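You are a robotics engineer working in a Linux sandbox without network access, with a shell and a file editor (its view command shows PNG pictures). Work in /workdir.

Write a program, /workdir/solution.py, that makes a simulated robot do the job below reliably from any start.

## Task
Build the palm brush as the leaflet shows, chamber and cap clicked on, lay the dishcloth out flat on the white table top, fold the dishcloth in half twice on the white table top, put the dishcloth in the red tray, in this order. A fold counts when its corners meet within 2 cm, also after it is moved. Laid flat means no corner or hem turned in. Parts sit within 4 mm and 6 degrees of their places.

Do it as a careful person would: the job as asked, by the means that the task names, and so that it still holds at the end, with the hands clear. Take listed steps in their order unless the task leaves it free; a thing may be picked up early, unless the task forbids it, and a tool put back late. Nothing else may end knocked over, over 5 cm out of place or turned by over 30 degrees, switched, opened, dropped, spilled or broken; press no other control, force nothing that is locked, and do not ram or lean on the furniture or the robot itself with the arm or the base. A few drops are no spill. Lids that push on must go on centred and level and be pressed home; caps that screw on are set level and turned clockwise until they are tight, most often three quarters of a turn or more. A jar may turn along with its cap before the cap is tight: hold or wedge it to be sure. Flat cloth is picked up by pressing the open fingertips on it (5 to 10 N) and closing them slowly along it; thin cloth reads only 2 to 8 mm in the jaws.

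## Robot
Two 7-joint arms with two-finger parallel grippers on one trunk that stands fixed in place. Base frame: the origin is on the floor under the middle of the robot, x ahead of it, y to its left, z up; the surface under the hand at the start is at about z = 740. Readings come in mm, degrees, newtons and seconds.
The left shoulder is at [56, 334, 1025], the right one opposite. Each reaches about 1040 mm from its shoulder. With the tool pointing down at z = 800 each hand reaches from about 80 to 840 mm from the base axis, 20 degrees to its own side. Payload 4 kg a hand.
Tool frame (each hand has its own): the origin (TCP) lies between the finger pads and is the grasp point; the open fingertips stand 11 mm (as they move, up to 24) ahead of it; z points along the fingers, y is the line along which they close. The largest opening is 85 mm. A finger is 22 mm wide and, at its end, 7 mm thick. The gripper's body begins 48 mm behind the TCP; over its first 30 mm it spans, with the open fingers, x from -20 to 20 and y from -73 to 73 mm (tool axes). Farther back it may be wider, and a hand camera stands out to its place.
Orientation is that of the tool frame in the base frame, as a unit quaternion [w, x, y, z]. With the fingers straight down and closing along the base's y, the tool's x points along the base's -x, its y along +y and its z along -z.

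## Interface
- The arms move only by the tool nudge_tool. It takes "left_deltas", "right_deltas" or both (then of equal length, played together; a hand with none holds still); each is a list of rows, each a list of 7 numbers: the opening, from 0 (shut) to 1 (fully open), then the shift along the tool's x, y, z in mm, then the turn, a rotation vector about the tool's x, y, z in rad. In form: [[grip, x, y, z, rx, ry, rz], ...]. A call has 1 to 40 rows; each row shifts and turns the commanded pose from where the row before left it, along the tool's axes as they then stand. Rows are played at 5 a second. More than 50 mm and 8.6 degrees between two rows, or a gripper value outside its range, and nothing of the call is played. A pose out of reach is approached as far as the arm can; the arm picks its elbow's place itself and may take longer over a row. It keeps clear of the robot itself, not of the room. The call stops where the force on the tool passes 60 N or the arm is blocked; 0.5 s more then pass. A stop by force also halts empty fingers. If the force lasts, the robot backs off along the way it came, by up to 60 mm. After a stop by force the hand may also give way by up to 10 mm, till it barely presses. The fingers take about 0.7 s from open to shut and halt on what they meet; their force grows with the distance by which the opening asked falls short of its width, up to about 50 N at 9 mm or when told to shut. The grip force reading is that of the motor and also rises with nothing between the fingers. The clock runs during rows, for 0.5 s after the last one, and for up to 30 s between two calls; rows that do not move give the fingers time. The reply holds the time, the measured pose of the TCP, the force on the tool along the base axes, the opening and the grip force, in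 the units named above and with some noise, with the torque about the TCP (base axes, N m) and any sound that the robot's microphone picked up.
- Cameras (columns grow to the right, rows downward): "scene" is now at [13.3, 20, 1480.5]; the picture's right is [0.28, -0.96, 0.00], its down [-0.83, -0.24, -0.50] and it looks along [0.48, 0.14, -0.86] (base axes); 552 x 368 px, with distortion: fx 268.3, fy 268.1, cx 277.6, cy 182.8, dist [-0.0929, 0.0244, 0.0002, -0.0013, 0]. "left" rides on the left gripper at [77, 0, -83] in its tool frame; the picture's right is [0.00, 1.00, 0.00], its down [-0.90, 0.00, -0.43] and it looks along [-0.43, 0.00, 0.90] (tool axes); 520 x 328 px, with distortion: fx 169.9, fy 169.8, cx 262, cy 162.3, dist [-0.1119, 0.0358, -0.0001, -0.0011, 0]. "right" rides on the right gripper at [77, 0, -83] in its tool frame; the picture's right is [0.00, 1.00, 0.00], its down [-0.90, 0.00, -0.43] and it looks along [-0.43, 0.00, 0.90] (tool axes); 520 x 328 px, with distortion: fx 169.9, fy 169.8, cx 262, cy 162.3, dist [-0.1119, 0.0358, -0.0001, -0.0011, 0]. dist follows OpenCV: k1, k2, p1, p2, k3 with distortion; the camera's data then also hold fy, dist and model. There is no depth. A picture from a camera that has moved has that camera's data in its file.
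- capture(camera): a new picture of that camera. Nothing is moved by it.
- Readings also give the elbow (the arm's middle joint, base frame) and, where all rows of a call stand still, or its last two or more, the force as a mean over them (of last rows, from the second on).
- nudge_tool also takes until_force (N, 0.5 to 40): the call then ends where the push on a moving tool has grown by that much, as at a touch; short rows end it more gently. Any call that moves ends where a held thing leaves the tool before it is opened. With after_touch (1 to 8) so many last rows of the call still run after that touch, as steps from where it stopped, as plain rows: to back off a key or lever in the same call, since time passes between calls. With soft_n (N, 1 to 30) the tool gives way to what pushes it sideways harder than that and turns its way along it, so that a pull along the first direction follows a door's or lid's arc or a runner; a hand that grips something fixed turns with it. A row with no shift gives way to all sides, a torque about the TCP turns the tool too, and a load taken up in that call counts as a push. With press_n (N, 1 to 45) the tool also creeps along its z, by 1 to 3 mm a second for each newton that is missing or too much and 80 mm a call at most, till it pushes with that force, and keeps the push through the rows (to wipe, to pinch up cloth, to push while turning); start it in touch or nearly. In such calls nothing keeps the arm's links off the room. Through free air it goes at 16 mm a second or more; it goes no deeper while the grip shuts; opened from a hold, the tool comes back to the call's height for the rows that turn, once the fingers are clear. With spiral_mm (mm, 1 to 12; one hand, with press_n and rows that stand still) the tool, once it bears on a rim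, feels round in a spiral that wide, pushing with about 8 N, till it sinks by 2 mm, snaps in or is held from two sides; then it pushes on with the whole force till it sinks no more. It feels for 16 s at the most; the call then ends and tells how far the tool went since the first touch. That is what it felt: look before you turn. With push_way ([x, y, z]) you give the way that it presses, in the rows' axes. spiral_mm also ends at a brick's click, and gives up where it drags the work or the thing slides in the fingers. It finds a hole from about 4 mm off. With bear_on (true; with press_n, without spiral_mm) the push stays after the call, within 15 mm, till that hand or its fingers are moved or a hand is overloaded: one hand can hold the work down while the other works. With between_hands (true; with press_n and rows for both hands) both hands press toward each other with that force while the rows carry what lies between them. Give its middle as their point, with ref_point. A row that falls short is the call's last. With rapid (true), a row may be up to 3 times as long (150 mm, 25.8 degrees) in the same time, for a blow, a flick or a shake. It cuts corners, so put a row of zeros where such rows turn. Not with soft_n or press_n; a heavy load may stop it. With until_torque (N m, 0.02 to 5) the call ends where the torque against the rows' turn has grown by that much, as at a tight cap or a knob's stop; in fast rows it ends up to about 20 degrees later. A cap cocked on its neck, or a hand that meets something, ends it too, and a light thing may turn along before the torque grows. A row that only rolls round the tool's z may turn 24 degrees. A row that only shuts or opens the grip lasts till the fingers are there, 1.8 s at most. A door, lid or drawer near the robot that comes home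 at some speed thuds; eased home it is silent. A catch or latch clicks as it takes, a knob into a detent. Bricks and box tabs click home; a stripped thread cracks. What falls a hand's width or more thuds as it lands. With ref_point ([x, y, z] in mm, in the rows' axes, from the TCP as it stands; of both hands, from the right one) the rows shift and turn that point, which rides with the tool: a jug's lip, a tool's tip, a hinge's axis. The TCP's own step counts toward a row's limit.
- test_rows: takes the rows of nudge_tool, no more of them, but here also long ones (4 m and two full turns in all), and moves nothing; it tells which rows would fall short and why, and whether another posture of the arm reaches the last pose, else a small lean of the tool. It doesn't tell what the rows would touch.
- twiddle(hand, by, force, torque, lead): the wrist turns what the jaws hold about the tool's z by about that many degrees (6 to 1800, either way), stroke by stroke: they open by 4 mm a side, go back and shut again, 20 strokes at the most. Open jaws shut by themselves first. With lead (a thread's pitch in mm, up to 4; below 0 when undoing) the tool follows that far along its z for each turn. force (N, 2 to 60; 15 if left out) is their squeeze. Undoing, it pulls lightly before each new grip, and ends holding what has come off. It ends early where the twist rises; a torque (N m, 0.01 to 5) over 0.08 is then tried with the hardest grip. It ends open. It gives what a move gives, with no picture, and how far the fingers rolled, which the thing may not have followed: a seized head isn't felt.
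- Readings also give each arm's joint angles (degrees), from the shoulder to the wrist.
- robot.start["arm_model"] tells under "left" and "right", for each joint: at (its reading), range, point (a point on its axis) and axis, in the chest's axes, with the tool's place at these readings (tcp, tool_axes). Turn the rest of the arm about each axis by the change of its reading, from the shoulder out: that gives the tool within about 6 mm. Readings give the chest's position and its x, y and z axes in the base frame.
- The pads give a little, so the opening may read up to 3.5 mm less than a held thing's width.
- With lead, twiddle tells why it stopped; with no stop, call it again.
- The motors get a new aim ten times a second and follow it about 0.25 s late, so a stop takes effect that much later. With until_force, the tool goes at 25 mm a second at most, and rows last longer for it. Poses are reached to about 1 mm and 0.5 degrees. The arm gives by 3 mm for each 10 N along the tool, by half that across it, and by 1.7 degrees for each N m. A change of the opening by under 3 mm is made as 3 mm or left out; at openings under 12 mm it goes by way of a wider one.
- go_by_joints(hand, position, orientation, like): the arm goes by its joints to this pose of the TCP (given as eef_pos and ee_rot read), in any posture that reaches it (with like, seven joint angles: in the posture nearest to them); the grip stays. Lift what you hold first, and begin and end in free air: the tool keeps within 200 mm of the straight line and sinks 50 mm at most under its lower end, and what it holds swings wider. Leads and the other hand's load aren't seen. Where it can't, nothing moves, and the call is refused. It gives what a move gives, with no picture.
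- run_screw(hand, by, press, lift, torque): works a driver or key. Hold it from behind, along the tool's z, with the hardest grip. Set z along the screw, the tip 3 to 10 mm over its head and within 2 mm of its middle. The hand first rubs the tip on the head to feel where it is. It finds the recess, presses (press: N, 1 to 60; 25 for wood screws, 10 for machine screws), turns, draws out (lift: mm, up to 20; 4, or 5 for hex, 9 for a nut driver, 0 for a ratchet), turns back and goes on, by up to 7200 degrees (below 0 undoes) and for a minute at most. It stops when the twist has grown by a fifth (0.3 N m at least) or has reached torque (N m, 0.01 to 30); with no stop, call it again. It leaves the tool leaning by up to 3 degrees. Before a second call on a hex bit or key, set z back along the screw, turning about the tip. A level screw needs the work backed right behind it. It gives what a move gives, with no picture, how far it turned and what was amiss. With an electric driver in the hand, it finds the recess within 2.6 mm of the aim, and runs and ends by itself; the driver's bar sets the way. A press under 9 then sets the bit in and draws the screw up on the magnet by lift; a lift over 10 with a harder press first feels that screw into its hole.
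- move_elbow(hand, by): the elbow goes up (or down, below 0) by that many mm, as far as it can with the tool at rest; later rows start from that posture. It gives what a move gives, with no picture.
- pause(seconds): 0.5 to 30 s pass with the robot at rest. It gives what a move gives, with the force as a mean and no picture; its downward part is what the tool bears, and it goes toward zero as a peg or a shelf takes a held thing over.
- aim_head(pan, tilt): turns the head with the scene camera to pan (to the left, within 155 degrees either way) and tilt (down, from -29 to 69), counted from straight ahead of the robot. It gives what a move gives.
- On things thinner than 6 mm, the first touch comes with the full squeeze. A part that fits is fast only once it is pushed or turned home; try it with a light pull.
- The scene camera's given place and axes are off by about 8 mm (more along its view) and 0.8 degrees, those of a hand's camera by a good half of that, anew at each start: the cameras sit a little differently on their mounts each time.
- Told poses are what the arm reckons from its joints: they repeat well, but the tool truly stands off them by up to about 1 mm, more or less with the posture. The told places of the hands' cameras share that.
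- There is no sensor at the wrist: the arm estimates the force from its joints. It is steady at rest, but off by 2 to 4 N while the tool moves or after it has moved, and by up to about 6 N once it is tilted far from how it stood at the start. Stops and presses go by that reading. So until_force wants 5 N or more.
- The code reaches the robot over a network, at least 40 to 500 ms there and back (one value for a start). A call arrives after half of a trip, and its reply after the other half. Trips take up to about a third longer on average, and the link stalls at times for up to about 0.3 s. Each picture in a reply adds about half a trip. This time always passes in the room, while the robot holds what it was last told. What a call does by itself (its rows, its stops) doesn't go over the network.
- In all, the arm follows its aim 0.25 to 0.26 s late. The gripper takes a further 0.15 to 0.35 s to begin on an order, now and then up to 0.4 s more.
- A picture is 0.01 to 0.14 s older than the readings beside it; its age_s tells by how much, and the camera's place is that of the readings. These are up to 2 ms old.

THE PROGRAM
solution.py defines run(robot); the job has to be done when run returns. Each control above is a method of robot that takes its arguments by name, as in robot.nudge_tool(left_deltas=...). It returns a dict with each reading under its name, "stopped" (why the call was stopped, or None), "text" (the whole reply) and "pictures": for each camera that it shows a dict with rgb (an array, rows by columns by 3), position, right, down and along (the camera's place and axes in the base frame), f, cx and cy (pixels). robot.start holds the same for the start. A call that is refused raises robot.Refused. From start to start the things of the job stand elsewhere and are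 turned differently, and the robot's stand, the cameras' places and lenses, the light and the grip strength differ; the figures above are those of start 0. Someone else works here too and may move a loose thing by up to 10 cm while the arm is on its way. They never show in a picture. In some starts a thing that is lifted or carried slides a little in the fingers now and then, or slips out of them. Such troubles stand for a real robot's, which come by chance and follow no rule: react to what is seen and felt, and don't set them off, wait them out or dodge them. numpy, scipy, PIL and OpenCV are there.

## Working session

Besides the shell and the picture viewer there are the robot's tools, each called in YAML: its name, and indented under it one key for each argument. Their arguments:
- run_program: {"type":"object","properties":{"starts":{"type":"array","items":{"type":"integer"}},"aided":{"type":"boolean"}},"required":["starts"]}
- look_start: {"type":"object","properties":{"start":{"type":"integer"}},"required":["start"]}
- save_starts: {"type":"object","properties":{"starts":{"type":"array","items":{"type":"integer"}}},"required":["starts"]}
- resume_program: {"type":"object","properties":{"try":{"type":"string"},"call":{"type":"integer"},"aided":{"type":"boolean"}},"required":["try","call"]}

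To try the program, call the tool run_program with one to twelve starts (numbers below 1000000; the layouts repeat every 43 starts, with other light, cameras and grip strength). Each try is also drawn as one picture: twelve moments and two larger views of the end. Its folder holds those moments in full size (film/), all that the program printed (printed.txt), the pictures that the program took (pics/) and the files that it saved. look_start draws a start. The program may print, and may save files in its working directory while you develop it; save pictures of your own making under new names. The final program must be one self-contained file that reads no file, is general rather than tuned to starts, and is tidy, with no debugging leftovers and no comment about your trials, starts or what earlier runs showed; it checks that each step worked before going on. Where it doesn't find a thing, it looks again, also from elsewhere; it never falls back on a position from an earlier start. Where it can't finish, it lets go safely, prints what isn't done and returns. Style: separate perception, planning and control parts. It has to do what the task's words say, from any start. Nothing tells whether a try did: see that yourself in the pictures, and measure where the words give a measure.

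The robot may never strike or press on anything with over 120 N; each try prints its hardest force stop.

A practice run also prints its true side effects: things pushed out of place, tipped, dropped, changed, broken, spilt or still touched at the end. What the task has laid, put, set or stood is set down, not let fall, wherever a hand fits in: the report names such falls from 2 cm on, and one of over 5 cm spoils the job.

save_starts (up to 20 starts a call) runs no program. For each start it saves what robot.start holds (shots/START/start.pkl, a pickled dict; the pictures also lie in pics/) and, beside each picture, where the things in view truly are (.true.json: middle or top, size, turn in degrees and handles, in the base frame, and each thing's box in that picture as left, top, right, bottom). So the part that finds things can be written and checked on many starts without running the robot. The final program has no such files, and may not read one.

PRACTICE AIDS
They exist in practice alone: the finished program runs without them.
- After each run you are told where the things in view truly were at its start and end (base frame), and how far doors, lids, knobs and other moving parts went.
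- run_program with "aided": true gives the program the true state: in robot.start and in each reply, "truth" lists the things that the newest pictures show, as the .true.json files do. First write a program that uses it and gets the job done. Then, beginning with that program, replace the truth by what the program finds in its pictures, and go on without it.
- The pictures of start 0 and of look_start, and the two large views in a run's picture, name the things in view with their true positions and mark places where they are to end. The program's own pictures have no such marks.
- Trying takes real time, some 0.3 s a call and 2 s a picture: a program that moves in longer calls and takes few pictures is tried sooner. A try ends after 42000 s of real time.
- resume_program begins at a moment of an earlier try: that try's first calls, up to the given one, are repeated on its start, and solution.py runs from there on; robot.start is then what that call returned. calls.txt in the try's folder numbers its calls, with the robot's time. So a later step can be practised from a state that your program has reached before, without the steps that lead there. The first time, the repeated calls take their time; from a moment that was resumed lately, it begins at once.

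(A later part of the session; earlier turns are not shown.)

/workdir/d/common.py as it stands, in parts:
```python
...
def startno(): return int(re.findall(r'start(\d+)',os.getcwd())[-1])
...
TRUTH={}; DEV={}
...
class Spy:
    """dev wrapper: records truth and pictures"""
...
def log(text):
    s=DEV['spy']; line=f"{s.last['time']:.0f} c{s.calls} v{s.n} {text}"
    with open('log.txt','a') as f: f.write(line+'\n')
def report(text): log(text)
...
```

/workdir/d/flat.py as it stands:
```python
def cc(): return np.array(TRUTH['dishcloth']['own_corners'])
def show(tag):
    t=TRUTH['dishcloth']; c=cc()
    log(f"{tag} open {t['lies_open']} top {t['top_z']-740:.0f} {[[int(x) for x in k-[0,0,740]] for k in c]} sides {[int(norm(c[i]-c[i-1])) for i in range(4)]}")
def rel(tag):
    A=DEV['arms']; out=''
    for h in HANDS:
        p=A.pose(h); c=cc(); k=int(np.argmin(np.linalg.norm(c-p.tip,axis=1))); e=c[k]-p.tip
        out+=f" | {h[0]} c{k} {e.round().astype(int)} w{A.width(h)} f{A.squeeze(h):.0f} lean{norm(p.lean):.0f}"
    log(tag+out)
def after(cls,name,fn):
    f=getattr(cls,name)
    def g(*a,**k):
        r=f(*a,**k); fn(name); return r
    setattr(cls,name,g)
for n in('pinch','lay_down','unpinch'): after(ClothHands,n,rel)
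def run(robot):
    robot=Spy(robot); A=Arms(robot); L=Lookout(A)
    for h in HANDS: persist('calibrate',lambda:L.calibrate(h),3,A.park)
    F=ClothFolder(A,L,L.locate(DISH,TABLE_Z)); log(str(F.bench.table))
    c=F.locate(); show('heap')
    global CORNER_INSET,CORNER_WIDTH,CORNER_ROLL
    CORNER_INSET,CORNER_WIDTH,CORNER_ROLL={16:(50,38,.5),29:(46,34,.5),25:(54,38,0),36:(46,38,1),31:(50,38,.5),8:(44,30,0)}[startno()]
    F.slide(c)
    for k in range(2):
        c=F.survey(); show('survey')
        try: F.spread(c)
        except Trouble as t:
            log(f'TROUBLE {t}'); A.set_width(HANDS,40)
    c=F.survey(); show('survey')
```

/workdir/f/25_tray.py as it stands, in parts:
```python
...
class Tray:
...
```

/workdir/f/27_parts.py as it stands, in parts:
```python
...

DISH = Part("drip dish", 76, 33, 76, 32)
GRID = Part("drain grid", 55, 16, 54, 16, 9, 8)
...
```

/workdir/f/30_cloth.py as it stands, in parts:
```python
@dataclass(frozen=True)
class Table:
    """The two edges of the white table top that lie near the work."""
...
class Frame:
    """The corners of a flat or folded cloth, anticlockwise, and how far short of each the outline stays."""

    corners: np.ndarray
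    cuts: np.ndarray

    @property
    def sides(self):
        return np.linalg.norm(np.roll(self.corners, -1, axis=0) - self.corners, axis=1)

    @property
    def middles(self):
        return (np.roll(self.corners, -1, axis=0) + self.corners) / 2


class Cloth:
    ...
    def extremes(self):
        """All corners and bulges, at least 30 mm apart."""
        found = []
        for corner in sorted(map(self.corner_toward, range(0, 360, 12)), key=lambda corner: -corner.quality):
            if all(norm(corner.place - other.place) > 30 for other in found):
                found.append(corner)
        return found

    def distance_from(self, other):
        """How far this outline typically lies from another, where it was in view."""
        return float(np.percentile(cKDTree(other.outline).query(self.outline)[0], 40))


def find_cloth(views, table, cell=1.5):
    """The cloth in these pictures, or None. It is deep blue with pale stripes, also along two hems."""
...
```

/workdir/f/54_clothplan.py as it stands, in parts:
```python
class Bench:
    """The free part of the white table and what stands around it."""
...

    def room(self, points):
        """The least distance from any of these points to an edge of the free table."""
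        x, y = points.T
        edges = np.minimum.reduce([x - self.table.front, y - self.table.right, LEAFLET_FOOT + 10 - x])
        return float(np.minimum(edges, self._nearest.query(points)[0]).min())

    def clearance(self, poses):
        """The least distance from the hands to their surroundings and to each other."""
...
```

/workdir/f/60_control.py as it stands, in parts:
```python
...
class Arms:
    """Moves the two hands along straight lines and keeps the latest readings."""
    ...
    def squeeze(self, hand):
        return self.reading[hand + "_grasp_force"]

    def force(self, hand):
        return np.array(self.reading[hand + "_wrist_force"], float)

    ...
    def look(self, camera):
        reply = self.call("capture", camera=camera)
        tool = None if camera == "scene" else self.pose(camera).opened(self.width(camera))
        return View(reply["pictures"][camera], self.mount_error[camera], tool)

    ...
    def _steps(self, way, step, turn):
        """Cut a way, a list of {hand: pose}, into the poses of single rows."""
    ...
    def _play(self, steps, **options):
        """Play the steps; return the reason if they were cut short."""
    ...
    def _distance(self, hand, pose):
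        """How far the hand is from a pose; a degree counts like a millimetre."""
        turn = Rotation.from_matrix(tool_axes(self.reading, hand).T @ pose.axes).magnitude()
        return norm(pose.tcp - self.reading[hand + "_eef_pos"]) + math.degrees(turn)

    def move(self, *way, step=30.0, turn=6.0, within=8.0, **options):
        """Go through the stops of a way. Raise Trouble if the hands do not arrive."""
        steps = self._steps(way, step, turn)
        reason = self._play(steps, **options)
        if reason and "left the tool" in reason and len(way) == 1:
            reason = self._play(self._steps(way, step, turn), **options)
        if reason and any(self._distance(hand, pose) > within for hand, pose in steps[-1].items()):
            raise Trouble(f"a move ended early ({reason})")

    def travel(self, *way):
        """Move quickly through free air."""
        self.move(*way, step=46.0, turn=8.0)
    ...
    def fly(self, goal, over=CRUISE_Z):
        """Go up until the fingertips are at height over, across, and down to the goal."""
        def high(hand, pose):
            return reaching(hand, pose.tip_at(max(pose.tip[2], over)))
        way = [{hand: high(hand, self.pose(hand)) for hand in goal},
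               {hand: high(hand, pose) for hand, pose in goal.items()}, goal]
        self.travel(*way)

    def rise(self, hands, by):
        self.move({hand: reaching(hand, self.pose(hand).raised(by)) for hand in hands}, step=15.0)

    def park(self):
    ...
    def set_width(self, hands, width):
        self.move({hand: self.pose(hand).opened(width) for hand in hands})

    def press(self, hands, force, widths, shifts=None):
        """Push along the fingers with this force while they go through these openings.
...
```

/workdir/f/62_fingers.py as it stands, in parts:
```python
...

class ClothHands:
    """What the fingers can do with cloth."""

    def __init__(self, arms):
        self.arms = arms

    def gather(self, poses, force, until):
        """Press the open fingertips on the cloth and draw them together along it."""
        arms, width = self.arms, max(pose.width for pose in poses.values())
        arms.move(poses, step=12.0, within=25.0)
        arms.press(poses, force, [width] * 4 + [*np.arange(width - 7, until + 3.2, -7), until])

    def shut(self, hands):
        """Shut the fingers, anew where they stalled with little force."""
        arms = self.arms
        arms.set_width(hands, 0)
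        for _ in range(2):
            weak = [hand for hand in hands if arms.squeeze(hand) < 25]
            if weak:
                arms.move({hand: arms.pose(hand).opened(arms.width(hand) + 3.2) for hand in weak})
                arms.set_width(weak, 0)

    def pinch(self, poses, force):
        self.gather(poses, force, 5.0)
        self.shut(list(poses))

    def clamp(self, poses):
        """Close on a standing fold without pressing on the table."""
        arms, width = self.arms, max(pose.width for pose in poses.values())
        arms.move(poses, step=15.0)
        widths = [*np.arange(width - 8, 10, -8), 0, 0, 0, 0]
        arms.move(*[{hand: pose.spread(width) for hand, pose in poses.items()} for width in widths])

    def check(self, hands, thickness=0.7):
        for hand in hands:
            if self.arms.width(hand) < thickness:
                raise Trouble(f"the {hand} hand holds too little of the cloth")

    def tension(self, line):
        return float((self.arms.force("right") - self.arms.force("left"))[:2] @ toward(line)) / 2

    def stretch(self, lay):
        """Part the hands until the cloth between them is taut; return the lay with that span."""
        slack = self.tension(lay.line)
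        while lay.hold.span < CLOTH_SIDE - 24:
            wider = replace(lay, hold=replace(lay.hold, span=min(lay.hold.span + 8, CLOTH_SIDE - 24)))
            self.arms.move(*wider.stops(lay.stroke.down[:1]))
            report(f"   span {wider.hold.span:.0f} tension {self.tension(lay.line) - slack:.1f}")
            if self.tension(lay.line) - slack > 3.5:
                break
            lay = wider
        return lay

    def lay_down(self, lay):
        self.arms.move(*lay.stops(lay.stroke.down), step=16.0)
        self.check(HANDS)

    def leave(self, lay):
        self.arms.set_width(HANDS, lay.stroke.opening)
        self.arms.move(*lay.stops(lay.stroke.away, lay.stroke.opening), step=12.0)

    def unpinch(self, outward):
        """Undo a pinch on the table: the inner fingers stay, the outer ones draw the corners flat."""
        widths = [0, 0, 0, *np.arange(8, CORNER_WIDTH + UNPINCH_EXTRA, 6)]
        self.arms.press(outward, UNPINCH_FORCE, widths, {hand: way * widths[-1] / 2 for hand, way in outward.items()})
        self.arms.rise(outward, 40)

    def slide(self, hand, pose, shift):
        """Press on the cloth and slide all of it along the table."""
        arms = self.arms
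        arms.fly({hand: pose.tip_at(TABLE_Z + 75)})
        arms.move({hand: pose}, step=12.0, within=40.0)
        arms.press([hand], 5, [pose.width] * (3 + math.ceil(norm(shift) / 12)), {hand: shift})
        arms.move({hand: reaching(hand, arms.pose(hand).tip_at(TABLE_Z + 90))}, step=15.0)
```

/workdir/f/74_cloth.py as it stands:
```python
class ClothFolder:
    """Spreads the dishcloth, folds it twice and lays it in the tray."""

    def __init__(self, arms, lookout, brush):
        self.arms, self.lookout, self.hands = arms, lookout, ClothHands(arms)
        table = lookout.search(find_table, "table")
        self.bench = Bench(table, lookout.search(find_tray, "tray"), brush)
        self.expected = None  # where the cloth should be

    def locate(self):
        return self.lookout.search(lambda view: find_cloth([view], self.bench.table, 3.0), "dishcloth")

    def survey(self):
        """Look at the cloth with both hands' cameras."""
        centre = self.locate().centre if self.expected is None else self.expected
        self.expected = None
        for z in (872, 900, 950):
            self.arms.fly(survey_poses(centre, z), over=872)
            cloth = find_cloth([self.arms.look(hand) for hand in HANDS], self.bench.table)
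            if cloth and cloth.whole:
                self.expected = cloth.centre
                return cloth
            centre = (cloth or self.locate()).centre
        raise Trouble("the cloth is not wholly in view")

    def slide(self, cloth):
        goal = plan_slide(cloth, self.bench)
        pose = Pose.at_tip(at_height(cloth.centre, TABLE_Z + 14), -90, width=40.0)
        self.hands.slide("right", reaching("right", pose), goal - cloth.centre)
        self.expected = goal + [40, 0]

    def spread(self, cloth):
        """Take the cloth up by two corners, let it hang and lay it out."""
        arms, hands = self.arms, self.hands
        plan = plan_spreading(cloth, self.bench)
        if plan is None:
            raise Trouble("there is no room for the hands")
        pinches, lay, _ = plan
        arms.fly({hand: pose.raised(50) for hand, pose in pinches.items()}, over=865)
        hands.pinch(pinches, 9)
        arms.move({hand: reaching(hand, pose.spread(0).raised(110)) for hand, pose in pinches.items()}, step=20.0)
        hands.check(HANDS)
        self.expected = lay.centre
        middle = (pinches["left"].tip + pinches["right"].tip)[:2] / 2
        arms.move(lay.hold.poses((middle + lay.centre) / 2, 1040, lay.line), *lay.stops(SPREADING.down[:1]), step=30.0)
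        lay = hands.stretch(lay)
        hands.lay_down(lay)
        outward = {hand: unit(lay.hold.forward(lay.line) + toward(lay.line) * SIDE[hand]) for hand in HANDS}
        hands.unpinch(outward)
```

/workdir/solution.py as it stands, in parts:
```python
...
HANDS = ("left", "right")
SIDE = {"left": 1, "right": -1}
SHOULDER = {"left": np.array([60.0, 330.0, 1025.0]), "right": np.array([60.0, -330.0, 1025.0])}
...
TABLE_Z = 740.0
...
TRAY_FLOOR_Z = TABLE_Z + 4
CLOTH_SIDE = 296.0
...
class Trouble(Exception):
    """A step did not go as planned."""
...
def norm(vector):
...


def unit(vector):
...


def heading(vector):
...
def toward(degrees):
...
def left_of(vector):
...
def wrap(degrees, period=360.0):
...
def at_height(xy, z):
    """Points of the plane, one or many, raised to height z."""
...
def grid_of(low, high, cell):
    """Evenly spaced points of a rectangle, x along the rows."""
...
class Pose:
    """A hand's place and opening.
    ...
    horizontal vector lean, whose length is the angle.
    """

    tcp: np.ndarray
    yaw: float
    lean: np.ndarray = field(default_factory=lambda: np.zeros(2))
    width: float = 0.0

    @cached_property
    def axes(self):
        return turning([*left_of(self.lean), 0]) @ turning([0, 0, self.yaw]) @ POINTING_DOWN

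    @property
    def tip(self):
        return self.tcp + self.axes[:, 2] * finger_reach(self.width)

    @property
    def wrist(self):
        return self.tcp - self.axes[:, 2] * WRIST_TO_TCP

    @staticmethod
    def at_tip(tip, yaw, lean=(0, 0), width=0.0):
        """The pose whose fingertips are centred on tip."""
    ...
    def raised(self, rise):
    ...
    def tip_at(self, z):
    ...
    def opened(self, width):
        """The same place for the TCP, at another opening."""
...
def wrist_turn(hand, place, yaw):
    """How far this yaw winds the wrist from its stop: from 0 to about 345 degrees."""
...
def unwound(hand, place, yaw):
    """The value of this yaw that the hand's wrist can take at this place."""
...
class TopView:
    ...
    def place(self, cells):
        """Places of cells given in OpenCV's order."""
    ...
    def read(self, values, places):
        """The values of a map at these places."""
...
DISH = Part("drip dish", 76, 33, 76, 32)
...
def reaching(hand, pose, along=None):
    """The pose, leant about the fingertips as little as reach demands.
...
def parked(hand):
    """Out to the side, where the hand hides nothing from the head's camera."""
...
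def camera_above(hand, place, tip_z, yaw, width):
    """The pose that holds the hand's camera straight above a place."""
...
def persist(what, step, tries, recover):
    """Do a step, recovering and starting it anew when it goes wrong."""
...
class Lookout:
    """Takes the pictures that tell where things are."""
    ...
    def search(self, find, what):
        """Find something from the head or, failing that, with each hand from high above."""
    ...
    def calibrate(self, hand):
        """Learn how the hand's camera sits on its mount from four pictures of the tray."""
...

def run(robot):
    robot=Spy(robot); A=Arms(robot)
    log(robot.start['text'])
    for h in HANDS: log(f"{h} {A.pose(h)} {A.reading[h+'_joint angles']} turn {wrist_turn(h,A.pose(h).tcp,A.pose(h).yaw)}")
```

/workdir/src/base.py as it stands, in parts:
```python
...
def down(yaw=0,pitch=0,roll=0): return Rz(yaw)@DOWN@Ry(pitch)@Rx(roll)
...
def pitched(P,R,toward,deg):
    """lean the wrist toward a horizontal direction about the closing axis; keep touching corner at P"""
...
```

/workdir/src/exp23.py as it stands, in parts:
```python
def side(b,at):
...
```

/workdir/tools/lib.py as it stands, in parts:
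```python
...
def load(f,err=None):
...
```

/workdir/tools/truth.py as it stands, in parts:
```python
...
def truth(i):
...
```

```bash
cd /workdir && python - <<'E'
p='f/60_control.py'; s=open(p).read()
old=s[s.index('        steps = self._steps(way, step, turn)\n'):s.index('        if reason and any(self._distance')]
new='''        steps = self._steps(way, step, turn)
        reason = self._play(steps, **options)
        for _ in range(3):
            if reason and "left the tool" in reason:
                gaps = [sum(self._distance(hand, pose) + abs(pose.width - self.width(hand))
                            for hand, pose in stop.items()) for stop in steps[:-1]]
                steps = self._steps(steps[int(np.argmin(gaps)) + 1:], step, turn)
                reason = self._play(steps, **options)
'''
s=s.replace(old,new); open(p,'w').write(s)

p='f/54_clothplan.py'; s=open(p).read()
a=s.index('@dataclass(frozen=True)\nclass Hold:')
s=s[:a]+'''def pitched(hand, pose):
    """The pose, leant about its closing line as reach demands; the lowest ends of the fingertips stay put."""
    pitch = reaching(hand, pose, toward(pose.yaw)).lean - pose.lean
    tip = pose.tip + at_height(-unit(pitch) * min(6.0, norm(pitch)), 0.2 * norm(pitch))
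    return Pose.at_tip(tip, pose.yaw, pose.lean + pitch, pose.width)


@dataclass(frozen=True)
class Hold:
    """How the hands have the cloth between them; line is the heading from the right hand to the left."""

    turns: tuple  # each hand's yaw, less the line
    span: float
    middle: np.ndarray = None
    line: float = 90.0
    way: int = 1  # the cloth is laid down toward line + 90 * way
    splay: tuple = (0.0, 0.0)  # each wrist's lean away from the other hand

    @property
    def forward(self):
        return toward(self.line + 90 * self.way)

    def _ideal(self, z, lean, width):
        for hand, turn, splay in zip(HANDS, self.turns, self.splay):
            out = toward(self.line) * SIDE[hand]
            yield hand, Pose.at_tip(at_height(self.middle + out * self.span / 2, z), self.line + turn,
                                    out * splay + self.forward * lean, width)

    def poses(self, z, lean=0.0, width=0.0):
        """Both hands with their wrists leaning forward, more or less as reach demands."""
        return {hand: reaching(hand, pose, self.forward if lean else None) for hand, pose in self._ideal(z, lean, width)}

    def pinches(self, z, lean, width):
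        """Both hands about to take the cloth."""
        return {hand: pitched(hand, pose) for hand, pose in self._ideal(z, lean, width)}

    def between(self, left, right):
        return replace(self, span=norm(left - right), middle=(left + right) / 2, line=heading(left - right))


WIDE_HOLD = Hold((0, -180), CLOTH_SIDE - 24)  # cameras toward each other
CLOSE_HOLD = Hold((180, -360), 110, splay=(4, 0))  # cameras outward


@dataclass(frozen=True)
class Stroke:
    """The way of the fingertips as they lay the cloth down and leave it.

    Its stops are (mm ahead of where they let go, height, forward lean).
    """

    down: tuple
    opening: float
    away: tuple
    covers: tuple  # the laid cloth's extent: behind, ahead and across
    home: tuple = ()  # where its middle lies best for the next step
    lines: tuple = ()


SPREADING = Stroke(((-305, 300, 0), (-290, 272, 0), (-225, 228, 0), (-25, 22, 0), (0, 7, 0)), 35,
                   ((0, 40, 0),), (262, 34, 296), (492, -220), (90,))
FIRST_FOLD = Stroke(((-185, 155, 0), (-150, 132, 5), (-25, 32, 18), (0, 9, 25)), 26,
                    ((20, 22, 25), (20, 70, 10)), (128, 20, 296), (430, -220), (5,))
SECOND_FOLD = Stroke(((-175, 140, 40), (-140, 113, 45), (-25, 34, 48), (0, 15, 48)), 20,
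                     ((30, 35, 45), (30, 60, 30)), (128, 23, 155), (560, -230), (88, 75, 62))
INTO_TRAY = Stroke(((-160, 250, 0), (-155, 165, 0), (-135, 122, 0), (-25, 34, 8), (0, 11, 12)), 28,
                   ((12, 30, 12), (16, 60, 5)), (128, 23, 155))


@dataclass(frozen=True)
class Lay:
    """A stroke placed on the table; the hold is that at which the hands let go."""

    hold: Hold
    stroke: Stroke
    floor: float = TABLE_Z

    @staticmethod
    def around(centre, line, hold, stroke, floor=TABLE_Z):
        """The lay that leaves the cloth's middle at centre."""
        hold = replace(hold, line=line)
        return Lay(replace(hold, middle=centre + hold.forward * (stroke.covers[0] - stroke.covers[1]) / 2), stroke, floor)

    @property
    def centre(self):
        return self.hold.middle - self.hold.forward * (self.stroke.covers[0] - self.stroke.covers[1]) / 2

    def _hold_at(self, ahead):
        return replace(self.hold, middle=self.hold.middle + self.hold.forward * ahead)

    def stops(self, stops, width=0.0):
        return [self._hold_at(ahead).poses(self.floor + height, lean, width) for ahead, height, lean in stops]

    def way_from(self, hold):
        """The stops that lead from above where the cloth was taken to the start of the stroke."""
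        ahead, height, lean = self.stroke.down[0]
        start = self._hold_at(ahead)
        return [replace(start, middle=hold.middle + (start.middle - hold.middle) * share,
                        line=hold.line + (start.line - hold.line) * share).poses(self.floor + height, lean * share)
                for share in (0, 0.25, 0.5, 0.75, 1)]

    def footprint(self):
        behind, ahead, across = self.stroke.covers
        shares = grid_of((-0.5, -0.5), (0.51, 0.51), 0.1).reshape(-1, 2)
        return self.centre + shares * [behind + ahead, across] @ [self.hold.forward, toward(self.hold.line)]

    def ease(self, bench):
        """The hands' least clearance on the way, less a charge for leaning otherwise than planned."""
        stroke = self.stroke
        try:
            stops = self.stops([stroke.down[0]]) + self.stops([stroke.down[-1], stroke.away[0]], stroke.opening)
        except Trouble:
            return -100.0
        strain = max(abs(norm(pose.lean) - stroke.down[-1][2]) for pose in stops[1].values())
        return min(12.0, *(bench.clearance(stop) for stop in stops)) - 0.3 * strain * (stroke is not SPREADING)


def plan_lay(hold, stroke, bench):
    """The best place on the table for a stroke."""
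    lays = [Lay.around(np.array(stroke.home) + shift, line, hold, stroke) for line in stroke.lines
            for shift in grid_of((-45, -210), (76, 1), 15.0).reshape(-1, 2)]
    ranked = sorted(((1.5 * min(bench.room(lay.footprint()), 32) - 0.08 * norm(lay.centre - stroke.home)
                      - 0.3 * abs(lay.centre[0] - stroke.home[0]) * (stroke is SPREADING)
                      - 0.1 * abs(lay.hold.line - stroke.lines[0]), lay) for lay in lays), key=lambda pair: -pair[0])
    best = -math.inf, None
    for merit, lay in ranked:
        if merit + 2 * 12 > best[0]:
            best = max(best, (merit + 2 * lay.ease(bench), lay), key=lambda pair: pair[0])
    return best[1]


def plan_into_tray(hold, tray):
    line = 90 + wrap(tray.yaw - 90, 90)
    return Lay.around(tray.centre - toward(line + 90) * 5, line, hold, INTO_TRAY, TRAY_FLOOR_Z)


def hold_across(frame, hold, insets):
    """The hold at the middles of the frame's left and right sides, this far inside them."""
    left, right = frame.middles[[1, 3]]
    way = unit(left - right)
    return hold.between(left - way * insets[0], right + way * insets[1])


def hold_at_spine(frame):
    """The hold astride the last fold of the folded cloth, which is the frame's near side."""
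    way = unit(frame.corners[2] - frame.corners[3])
    return replace(CLOSE_HOLD, middle=frame.middles[2] - left_of(way) * 18, line=heading(way))


def corner_pinches(hand, corner):
    """The poses that close along a corner's diagonal, with the outer finger on the bare table."""
    out, poses = corner.outward, []
    middle = corner.place - out * 13
    for yaw in (heading(out) + 90, heading(out) - 90):
        pose = Pose.at_tip(at_height(middle, TABLE_Z + 8), unwound(hand, middle, yaw), out * 2.2, 46.0)
        if 8 < wrist_turn(hand, middle, pose.yaw) < 335:
            try:
                poses.append(pitched(hand, pose))
            except Trouble:
                continue
    return poses


def corner_pairs(cloth):
    """Pairs of corners (left, right) to hang the cloth from, best first, each with its merit and way to lay."""
    pairs = []
    for left, right in itertools.permutations(cloth.extremes(), 2):
        across = left.place - right.place
        skew, span = abs(wrap(heading(across) - 90)), norm(across)
        if skew < 65 and 120 < span < CLOTH_SIDE + 25:
            way = -1 if left_of(across) @ (cloth.centre - right.place) > 0 else 1
            beyond = ((cloth.outline - right.place) @ left_of(unit(across)) * way).max()
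            merit = left.quality + right.quality + span / 400 - beyond / 150 - skew / 200 - 0.1 * way
            pairs.append((merit, way, (left, right)))
    return sorted(pairs, key=lambda pair: -pair[0])


def plan_hanging(corners, way, centre, bench):
    """The pinches at two corners and the hold that hangs the cloth from them; None if there is no room."""
    plans = []
    diagonals = [90 + 90 * way - 45 * way * SIDE[hand] for hand in HANDS]
    for pair in itertools.product(*map(corner_pinches, HANDS, corners)):
        yaws = [pose.yaw + wrap(diagonal - heading(corner.outward))
                for pose, corner, diagonal in zip(pair, corners, diagonals)]
        left, right = (pose.tip[:2] for pose in pair)
        hold = Hold(tuple(yaw - 90 for yaw in yaws), min(norm(left - right), 230), (left + right) / 2, way=way)
        pinches = dict(zip(HANDS, pair))
        turns = [wrist_turn(hand, [x, centre[1] + SIDE[hand] * 120], yaw) for x in (335, 650) for hand, yaw in zip(HANDS, yaws)]
        gap = min(bench.clearance(pinches), bench.clearance(replace(hold, middle=centre).poses(1000)))
        if gap > 6 and all(5 < turn < 338 for turn in turns) and max(norm(pose.lean) for pose in pair) < 32:
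            winding = sum(abs(abs(yaw) - 90) for yaw in yaws)
            plans.append((min(gap, 20) - 0.02 * winding, pinches, hold))
    return max(plans, key=lambda plan: plan[0])[1:] if plans else None


def plan_spreading(cloth, bench):
    """The pinches and the hold for the best pair of corners that the hands can take, or None."""
    for _, way, corners in corner_pairs(cloth)[:8]:
        plan = plan_hanging(corners, way, bench.middle, bench)
        if plan:
            return plan
    return None


def plan_slide(cloth, bench):
    """Where to slide a heap: toward the robot, so that its far corners trail out of it."""
    x = np.clip(cloth.centre[0] - 140, max(bench.table.front + 110, 400), 470)
    return np.array([x, min(max(cloth.centre[1], bench.table.right + 190), bench.middle[1])])


def survey_poses(centre, z):
    """Both hands above the cloth, each camera taking in one half of it."""
    return {hand: camera_above(hand, centre + [0, SIDE[hand] * 68], z, SIDE[hand] * 90, 0.0) for hand in HANDS}
'''
s=s.replace('''    def room(self, points):''','''    @cached_property
    def middle(self):
        """The middle of the place where the cloth is spread."""
        return plan_lay(WIDE_HOLD, SPREADING, self).centre

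    def room(self, points):''')
open(p,'w').write(s)

p='f/30_cloth.py'; s=open(p).read()
s=s.replace('''    @property
    def middles(self):
        return (np.roll(self.corners, -1, axis=0) + self.corners) / 2
''','''    @property
    def middles(self):
        return (np.roll(self.corners, -1, axis=0) + self.corners) / 2

    def fits(self, first, second, cut):
        """Whether its sides have lengths within these ranges, in turn, and no corner lacks more than cut."""
        low, high = np.transpose([first, second] * 2)
        return bool(((low < self.sides) & (self.sides < high) & (self.cuts < cut)).all())
''')
open(p,'w').write(s)

open('f/62_fingers.py','w').write('''class ClothHands:
    """What the fingers can do with cloth."""

    def __init__(self, arms):
        self.arms = arms

    def gather(self, poses, force, until):
        """Press the open fingertips on the cloth and draw them together along it."""
        arms, width = self.arms, max(pose.width for pose in poses.values())
        arms.move(poses, step=12.0, within=25.0)
        arms.press(poses, force, [width] * 4 + [*np.arange(width - 7, until + 3.2, -7), until])

    def shut(self, hands):
        """Shut the fingers, anew where they stalled with little force."""
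        arms = self.arms
        arms.set_width(hands, 0)
        for _ in range(2):
            weak = [hand for hand in hands if arms.squeeze(hand) < 25]
            if weak:
                arms.move({hand: arms.pose(hand).opened(arms.width(hand) + 3.2) for hand in weak})
                arms.set_width(weak, 0)

    def pinch(self, poses, force):
        self.gather(poses, force, 5.0)
        self.shut(list(poses))

    def clamp(self, poses):
        """Close on a standing fold without pressing on the table."""
        arms, width = self.arms, max(pose.width for pose in poses.values())
        arms.move(poses, step=15.0)
        widths = [*np.arange(width - 8, 10, -8), 0, 0, 0, 0]
        arms.move(*[{hand: pose.spread(width) for hand, pose in poses.items()} for width in widths])

    def holding(self, thickness=0.7):
        return [hand for hand in HANDS if self.arms.asked_width[hand] == 0 and self.arms.width(hand) >= thickness]

    def check(self, thickness=0.7):
        if len(self.holding(thickness)) < 2:
            raise Trouble("a hand holds too little of the cloth")

    def tension(self, line):
        return float((self.arms.force("right") - self.arms.force("left"))[:2] @ toward(line)) / 2

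    def stretch(self, lay):
        """Part the hands until the cloth between them is taut; return the lay with that span."""
        slack = self.tension(lay.hold.line)
        while lay.hold.span < WIDE_HOLD.span:
            span = min(lay.hold.span + (8 if lay.hold.span > 225 else 14), WIDE_HOLD.span)
            wider = replace(lay, hold=replace(lay.hold, span=span))
            self.arms.move(*wider.stops(lay.stroke.down[:1]), within=20.0)
            report(f"   span {wider.hold.span:.0f} tension {self.tension(lay.hold.line) - slack:.1f}")
            if self.tension(lay.hold.line) - slack > 3.5:
                self.arms.move(*lay.stops(lay.stroke.down[:1]))
                break
            lay = wider
        return lay

    def carry(self, hold, lay, thickness=0.7):
        """Lift the cloth and bring it to the start of the lay."""
        way = lay.way_from(hold)
        self.arms.move(way[0], step=20.0)
        self.check(thickness)
        self.arms.move(*way[1:], step=25.0)
        self.check(thickness)

    def lay_down(self, lay):
        self.arms.move(*lay.stops(lay.stroke.down[1:]), step=15.0)

    def leave(self, lay):
        self.arms.set_width(HANDS, lay.stroke.opening)
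        self.arms.move(*lay.stops(lay.stroke.away, lay.stroke.opening), step=12.0)

    def unpinch(self, outward):
        """Undo a pinch on the table: the inner fingers stay, the outer ones draw the corners flat."""
        widths = [0, 0, 0, *np.arange(8, 45, 6)]
        self.arms.press(outward, 7, widths, {hand: way * widths[-1] / 2 for hand, way in outward.items()})
        self.arms.rise(outward, 40)

    def slide(self, hand, pose, shift):
        """Press on the cloth and slide all of it along the table."""
        arms = self.arms
        arms.fly({hand: pose.tip_at(TABLE_Z + 75)})
        arms.move({hand: pose}, step=12.0, within=40.0)
        arms.press([hand], 5, [pose.width] * (3 + math.ceil(norm(shift) / 12)), {hand: shift})
        arms.move({hand: reaching(hand, arms.pose(hand).tip_at(TABLE_Z + 90))}, step=15.0)

    def trail_out(self, hand, middle):
        """Let the cloth hang from one hand and draw it out on the table, slantwise across this place."""
        arms, way = self.arms, toward(40)
        yaw = heading(middle - SHOULDER[hand][:2]) + SIDE[hand] * np.clip(
            wrist_turn(hand, arms.pose(hand).tcp, arms.pose(hand).yaw), 60, 290)
        stops = [reaching(hand, arms.pose(hand).tip_at(TABLE_Z + 400))]
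        stops += [reaching(hand, Pose.at_tip(at_height(middle + way * ahead, TABLE_Z + height), yaw))
                  for ahead, height in ((-170, 400), (-130, 320), (140, 12))]
        arms.move(*[{hand: stop} for stop in stops], step=25.0)
        arms.set_width([hand], 35)
        arms.rise([hand], 50)
''')

open('f/74_cloth.py','w').write('''class ClothFolder:
    """Spreads the dishcloth, folds it twice and lays it in the tray."""

    def __init__(self, arms, lookout, brush):
        self.arms, self.lookout, self.hands = arms, lookout, ClothHands(arms)
        table = lookout.search(find_table, "table")
        self.bench = Bench(table, lookout.search(find_tray, "tray"), brush)
        self.expected = None  # where the cloth should be
        self.line = 90.0  # the heading of its frame
        self.folds = 0
        self.in_tray = False
        self.heaped = True

    def work(self):
        """Look at the cloth and do the step that it calls for, until it lies folded in the tray."""
        for _ in range(30):
            try:
                cloth = self.survey()
                step = self.next_step(cloth)
                if step is None:
                    return
                step(cloth)
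            except Trouble as trouble:
                report(f"dishcloth: {trouble}")
                self.let_go()
        raise Trouble("could not fold the dishcloth")

    def next_step(self, cloth):
        frame = cloth.frame(self.line)
        if frame.fits((283, 308), (283, 308), 14.5) and cloth.area > 0.96 * CLOTH_SIDE ** 2:
            return self.fold_once
        if self.folds == 1 and frame.fits((135, 165), (280, 315), 25):
            return self.fold_again
        if self.folds == 2 and frame.fits((130, 175), (130, 175), 30):
            return None if self.in_tray else self.put_in_tray
        if self.folds:
            return self.shake_out
        return self.slide if self.heaped else self.spread

    # Looking

    def locate(self):
        return self.lookout.search(lambda view: find_cloth([view], self.bench.table, 3.0), "dishcloth")

    def survey(self):
        """Look at the cloth with both hands' cameras."""
        centre = self.locate().centre if self.expected is None else self.expected
        self.expected = None
        for z in (872, 900, 950):
            self.arms.fly(survey_poses(centre, z), over=872)
            cloth = find_cloth([self.arms.look(hand) for hand in HANDS], self.bench.table)
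            if cloth and cloth.whole:
                self.expected = cloth.centre
                return cloth
            centre = (cloth or self.locate()).centre
        raise Trouble("the cloth is not wholly in view")

    def approach(self, poses, cloth):
        """Bring the open fingers down to the cloth and make sure that it still lies as it was seen."""
        self.arms.fly({hand: pose.raised(45) for hand, pose in poses.items()}, over=865)
        self.arms.move({hand: pose.raised(12) for hand, pose in poses.items()}, step=12.0)
        now = find_cloth([self.arms.look(hand) for hand in HANDS], self.bench.table)
        report(f"   moved {now and now.distance_from(cloth)}")

    # Spreading

    def slide(self, cloth):
        goal = plan_slide(cloth, self.bench)
        pose = Pose.at_tip(at_height(cloth.centre, TABLE_Z + 14), -90, width=40.0)
        self.hands.slide("right", reaching("right", pose), goal - cloth.centre)
        self.expected, self.heaped = goal + [40, 0], False

    def spread(self, cloth):
        """Take the cloth up by two corners, let it hang and lay it out."""
        arms, hands = self.arms, self.hands
        plan = plan_spreading(cloth, self.bench)
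        if plan is None:
            return self.shake_out(cloth)
        pinches, hold = plan
        lay = plan_lay(hold, SPREADING, self.bench)
        arms.fly({hand: pose.raised(50) for hand, pose in pinches.items()}, over=865)
        hands.pinch(pinches, 9)
        hands.check()
        arms.move({hand: reaching(hand, pose.spread(0).raised(110)) for hand, pose in pinches.items()}, step=20.0)
        hands.carry(replace(hold, middle=(hold.middle + lay.centre) / 2), lay)
        lay = hands.stretch(lay)
        hands.lay_down(lay)
        self.release(lay)
        self.expected, self.line = lay.centre, lay.hold.line

    def release(self, lay):
        self.hands.unpinch({hand: unit(lay.hold.forward + toward(lay.hold.line) * SIDE[hand]) for hand in HANDS})

    def shake_out(self, cloth):
        raise Trouble("shake")

    # Folding

    def lay(self, hold, lay, folds, thickness):
        """Lift the cloth, which then hangs with so many folds, and lay it down."""
        self.hands.check(thickness)
        self.folds = folds
        self.hands.carry(hold, lay, thickness)
        self.hands.lay_down(lay)
        self.hands.leave(lay)
        self.expected, self.line = lay.centre, 90 + wrap(lay.hold.line - 90, 90)

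    def fold_once(self, cloth):
        """Take the flat cloth by the middles of two opposite hems, so that it hangs doubled."""
        hold = hold_across(cloth.frame(90), WIDE_HOLD, (12, 12))
        pinches = hold.pinches(TABLE_Z + 8, 0, 40.0)
        self.approach(pinches, cloth)
        self.hands.pinch(pinches, 8)
        self.lay(hold, plan_lay(hold, FIRST_FOLD, self.bench), 1, 0.7)

    def fold_again(self, cloth):
        """Take the doubled cloth by the middles of its fold and of its open hems."""
        arms, hands = self.arms, self.hands
        hold = hold_across(cloth.frame(self.line), CLOSE_HOLD, (12, 16))
        spine, hems = hold.pinches(TABLE_Z + 8, 0, 40.0).values()
        self.approach({"left": spine, "right": hems.spread(80)}, cloth)
        hands.pinch({"left": spine}, 10)
        arms.rise(["left"], 20)
        hands.gather({"right": hems.spread(80)}, 8, 30.0)
        hands.clamp({"right": hems.spread(30).raised(2)})
        self.lay(hold, plan_lay(hold, SECOND_FOLD, self.bench), 2, 2.55)

    def put_in_tray(self, cloth):
        """Take the folded cloth by its last fold and lay it in the tray as it lay on the table."""
        hold = hold_at_spine(cloth.frame(self.line))
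        pinches = hold.pinches(TABLE_Z + 9, 10, 44.0)
        self.approach(pinches, cloth)
        self.hands.clamp(pinches)
        self.lay(hold, plan_into_tray(hold, self.bench.tray), 2, 2.55)
        self.in_tray = True

    def let_go(self):
        """Lay down what the hands still hold, and open them."""
        arms = self.arms
        high = [hand for hand in self.hands.holding() if arms.pose(hand).tip[2] > TABLE_Z + 60][-1:]
        free = [hand for hand in HANDS if hand not in high]
        arms.set_width(free, 35)
        arms.rise(free, 40)
        for hand in high:
            arms.fly({other: parked(other) for other in free})
            self.hands.trail_out(hand, self.bench.middle)
            self.expected, self.folds = self.bench.middle, 0
''')
open('d/cloth.py','w').write('''def cc(): return np.array(TRUTH['dishcloth']['own_corners'])
def gaps():
    c=cc(); o=np.argsort(np.linalg.norm(c-c[0],axis=1)); d=np.linalg.norm(c[:,None]-c,axis=-1)
    if d.max()<100: return f"SPREAD {d.max():.0f} {(c[1:]-c[0])[:,:2].astype(int).tolist()}"
    if d[0,o[1]]<80: return f"gaps {(c[o[1]]-c[0]).astype(int).tolist()} {(c[o[2]]-c[o[3]]).astype(int).tolist()}"
    return f"sides {[int(norm(c[i]-c[i-1])) for i in range(4)]} z {(c[:,2]-740).astype(int).tolist()}"
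def show(tag):
    t=TRUTH['dishcloth']
    log(f"{tag} open {t['lies_open']} top {t['top_z']-740:.0f} at {[int(x) for x in t['centre'][:2]]} {gaps()}")
def rel(tag):
    A=DEV['arms']; out=''
    for h in HANDS:
        p=A.pose(h); c=cc(); k=int(np.argmin(np.linalg.norm(c-p.tip,axis=1))); e=c[k]-p.tip
        out+=f" | {h[0]} "+(f"c{k} {e.round().astype(int).tolist()} " if norm(e)<60 else '')+f"w{A.width(h)} f{A.squeeze(h):.0f} l{norm(p.lean):.0f}"
    log('  '+tag+out)
def after(cls,name,fn):
    f=getattr(cls,name)
    def g(*a,**k):
        r=f(*a,**k); fn(name); return r
    setattr(cls,name,g)
for n in('pinch','clamp','lay_down'): after(ClothHands,n,rel)
_n=ClothFolder.next_step
def _next(s,cloth):
    r=_n(s,cloth); f=cloth.frame(s.line); show('SEEN')
    log(f"   area {cloth.area/296**2:.3f} sides {f.sides.round().astype(int).tolist()} cuts {f.cuts.round().astype(int).tolist()} -> {r and r.__name__}")
    if r and r.__name__ in STOP: raise Done()
    return r
ClothFolder.next_step=_next
class Done(Exception): pass
STOP=['shake_out']
def cloth_run(robot):
    robot=Spy(robot); A=Arms(robot); L=Lookout(A)
    for h in HANDS: persist('calibrate',lambda:L.calibrate(h),3,A.park)
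    F=ClothFolder(A,L,L.locate(DISH,TABLE_Z)); DEV['F']=F
    try: F.work()
    except Done: log('stopped')
    A.park()
''')
open('d/t1.py','w').write(open('d/cloth.py').read()+'''
def run(robot):
    if startno()%2: ClothFolder.release=lambda s,lay: s.hands.leave(lay)
    cloth_run(robot)
''')
E
cat > mk <<'E'
#!/bin/bash
cd /workdir
python - "$@" <<'P'
import sys,glob
s='\n\n'.join(open(f).read().rstrip('\n')+'\n' for f in sorted(glob.glob('f/*.py')))
if len(sys.argv)>1: s+='\n\n'+open('d/common.py').read()+''.join('\n'+open('d/'+n+'.py').read() for n in sys.argv[1:])
open('solution.py','w').write(s); compile(s,'solution.py','exec')
P
E
cat > d/t1.py <<'E'
def run(robot):
    if startno()%2: ClothFolder.release=lambda s,lay: s.hands.leave(lay)
    cloth_run(robot)
E
./mk cloth t1; python -m pyflakes solution.py 2>/dev/null | head; cat > /tmp/p.py <<'E'
exec(open('/workdir/tools/lib.py').read())
import json,time
# offline plan check over all layouts
for n in range(43):
    d=pickle.load(open(f'/workdir/shots/{n}/start.pkl','rb'))
    T={}
    for f in glob.glob(f'/workdir/shots/{n}/**/*.true.json',recursive=True):
        t=json.load(open(f)); t=t['things'] if isinstance(t,dict) else t
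        for x in t: T[x['name']]=x
    if n==0: print(T['red tray'],T['white table top'])
    break
E
python /tmp/p.py; cat tools/truth.py
```

```text
{'name': 'red tray', 'centre': [409.0, 113.0, 754.0], 'size': [210.0, 200.0, 28.0], 'yaw': -95.0, 'tilt': 0, 'foot_top_z': [740.0, 768.0], 'box': [115, 38, 227, 148]} {'name': 'white table top', 'top': [660.0, 200.0, 740.0], 'size': [1380.0, 790.0], 'yaw': 90.0}
import json,pickle
def truth(i):
    T={}
    for c in ['scene','left','right']:
        for t in json.load(open(f'/workdir/shots/{i}/pics/000_{c}.true.json'))['things']: T[t['name']]=t
    return T
def start(i): return pickle.load(open(f'/workdir/shots/{i}/start.pkl','rb'))
```

```bash
cd /workdir && cat > tools/plancheck.py <<'E'
exec(open('/workdir/tools/lib.py').read()); exec(open('/workdir/tools/truth.py').read())
import time
for n in range(43):
    T=truth(n); tb=T['white table top']['top']; tr=T['red tray']; t0=time.time()
    b=Bench(Table(tb[0]-395,tb[1]-690),Tray(np.array(tr['centre'][:2]),tr['yaw']),np.array(T['drip dish']['centre'][:2]))
    out=f"{n} {b.middle}"
    h1=replace(WIDE_HOLD,middle=b.middle); l1=plan_lay(h1,FIRST_FOLD,b); l1.way_from(h1)
    h2=replace(CLOSE_HOLD,span=120,middle=l1.centre,line=95); p2=h2.pinches(748,0,40.); l2=plan_lay(h2,SECOND_FOLD,b); w2=l2.way_from(h2)
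    h3=replace(CLOSE_HOLD,middle=l2.hold.middle+l2.hold.forward*5,line=l2.hold.line); p3=h3.pinches(749,10,44.); l3=plan_into_tray(h3,b.tray); w3=l3.way_from(h3)+l3.stops(INTO_TRAY.down)
    le=lambda s,f:[int(p.lean@f) for p in s.values()]
    tu=lambda ss:max(int(wrist_turn(h,p.tcp,p.yaw)) for s in ss for h,p in s.items())
    print(out,'| f1',l1.centre,'room %.0f ease %.0f'%(b.room(l1.footprint()),l1.ease(b)),'| p2 %.0f'%b.clearance(p2),[int(norm(p.lean)) for p in p2.values()],tu([p2]+w2),'f2',l2.centre,l2.hold.line,'%.0f %.0f'%(b.room(l2.footprint()),l2.ease(b)),le(l2.stops(SECOND_FOLD.down)[-1],l2.hold.forward),'| p3 %.0f'%b.clearance(p3),'tray',int(l3.hold.line),le(w3[-1],l3.hold.forward),[int(norm(p.lean)) for p in w3[4].values()],tu([p3]+w3),'%.1fs'%(time.time()-t0))
E
python tools/plancheck.py
```

```text
0 [ 492. -220.] | f1 [ 460. -220.] room 41 ease 12 | p2 40 [4, 0] 326 f2 [ 560. -230.] 62 47 12 [48, 48] | p3 31 tray 85 [12, 12] [4, 0] 328 0.2s
1 [ 492. -235.] | f1 [ 460. -235.] room 41 ease 12 | p2 40 [4, 0] 326 f2 [ 545. -230.] 62 62 12 [48, 48] | p3 1 tray 88 [12, 12] [4, 0] 324 0.2s
2 [ 492. -220.] | f1 [ 505. -220.] room 36 ease 12 | p2 40 [4, 0] 323 f2 [ 560. -230.] 62 47 12 [48, 48] | p3 31 tray 83 [11, 11] [3, 0] 325 0.2s
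3 [ 492. -265.] | f1 [ 415. -235.] room 46 ease 12 | p2 40 [4, 0] 330 f2 [ 560. -230.] 62 47 12 [48, 48] | p3 -7 tray 97 [12, 12] [4, 0] 325 0.2s
4 [ 492. -310.] | f1 [ 415. -280.] room 46 ease 12 | p2 40 [4, 0] 332 f2 [ 545. -230.] 62 35 12 [48, 48] | p3 -14 tray 87 [11, 12] [3, 0] 328 0.3s
5 [ 492. -220.] | f1 [ 430. -220.] room 61 ease 12 | p2 40 [4, 0] 328 f2 [ 560. -230.] 62 47 12 [48, 48] | p3 31 tray 94 [0, 11] [3, 0] 327 0.2s
6 [ 492. -220.] | f1 [ 505. -220.] room 36 ease 12 | p2 40 [4, 0] 323 f2 [ 560. -230.] 62 47 12 [48, 48] | p3 31 tray 95 [12, 12] [4, 0] 312 0.2s
7 [ 492. -280.] | f1 [ 460. -265.] room 83 ease 12 | p2 40 [4, 0] 328 f2 [ 590. -230.] 88 42 10 [48, 42] | p3 -18 tray 90 [11, 12] [4, 0] 326 0.4s
8 [ 492. -220.] | f1 [ 430. -220.] room 61 ease 12 | p2 40 [4, 0] 328 f2 [ 560. -230.] 62 47 12 [48, 48] | p3 31 tray 86 [8, 11] [3, 0] 332 0.2s
9 [ 492. -265.] | f1 [ 460. -250.] room 41 ease 12 | p2 40 [4, 0] 327 f2 [ 560. -230.] 62 47 12 [48, 48] | p3 7 tray 90 [12, 12] [4, 0] 323 0.2s
10 [ 492. -280.] | f1 [ 430. -250.] room 61 ease 12 | p2 40 [4, 0] 329 f2 [ 545. -245.] 62 62 12 [48, 48] | p3 2 tray 87 [11, 12] [3, 0] 325 0.3s
11 [ 492. -325.] | f1 [ 430. -295.] room 61 ease 12 | p2 38 [4, 0] 332 f2 [ 590. -305.] 88 42 10 [48, 41] | p3 15 tray 92 [6, 12] [4, 0] 326 0.6s
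12 [ 492. -220.] | f1 [ 430. -220.] room 61 ease 12 | p2 40 [4, 0] 328 f2 [ 560. -230.] 62 47 12 [48, 48] | p3 31 tray 97 [10, 12] [4, 0] 319 0.2s
13 [ 492. -265.] | f1 [ 505. -220.] room 36 ease 12 | p2 40 [4, 0] 323 f2 [ 560. -245.] 62 47 12 [48, 48] | p3 31 tray 87 [11, 12] [3, 0] 315 0.2s
14 [ 492. -280.] | f1 [ 430. -280.] room 61 ease 12 | p2 40 [4, 0] 331 f2 [ 545. -230.] 62 45 12 [48, 48] | p3 -18 tray 76 [12, 12] [4, 0] 340 0.3s
15 [ 492. -250.] | f1 [ 415. -250.] room 46 ease 12 | p2 40 [4, 0] 331 f2 [ 545. -230.] 62 62 12 [48, 48] | p3 -12 tray 93 [7, 11] [3, 0] 324 0.2s
16 [ 492. -220.] | f1 [ 430. -220.] room 61 ease 12 | p2 40 [4, 0] 328 f2 [ 560. -230.] 62 47 12 [48, 48] | p3 31 tray 94 [6, 11] [3, 0] 323 0.2s
17 [ 492. -220.] | f1 [ 505. -220.] room 36 ease 12 | p2 40 [4, 0] 323 f2 [ 560. -230.] 62 47 12 [48, 48] | p3 31 tray 91 [12, 12] [4, 0] 321 0.2s
18 [ 492. -295.] | f1 [ 430. -235.] room 54 ease 12 | p2 40 [4, 0] 329 f2 [ 560. -260.] 62 47 12 [48, 48] | p3 31 tray 91 [12, 12] [4, 0] 319 0.3s
19 [ 492. -280.] | f1 [ 415. -235.] room 46 ease 12 | p2 40 [4, 0] 330 f2 [ 560. -230.] 62 47 12 [48, 48] | p3 -6 tray 92 [4, 12] [4, 0] 327 0.2sTraceback (most recent call last):
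  File "/workdir/tools/plancheck.py", line 4, in <module>
    T=truth(n); tb=T['white table top']['top']; tr=T['red tray']; t0=time.time()
                                                   ~^^^^^^^^^^^^
KeyError: 'red tray'
```

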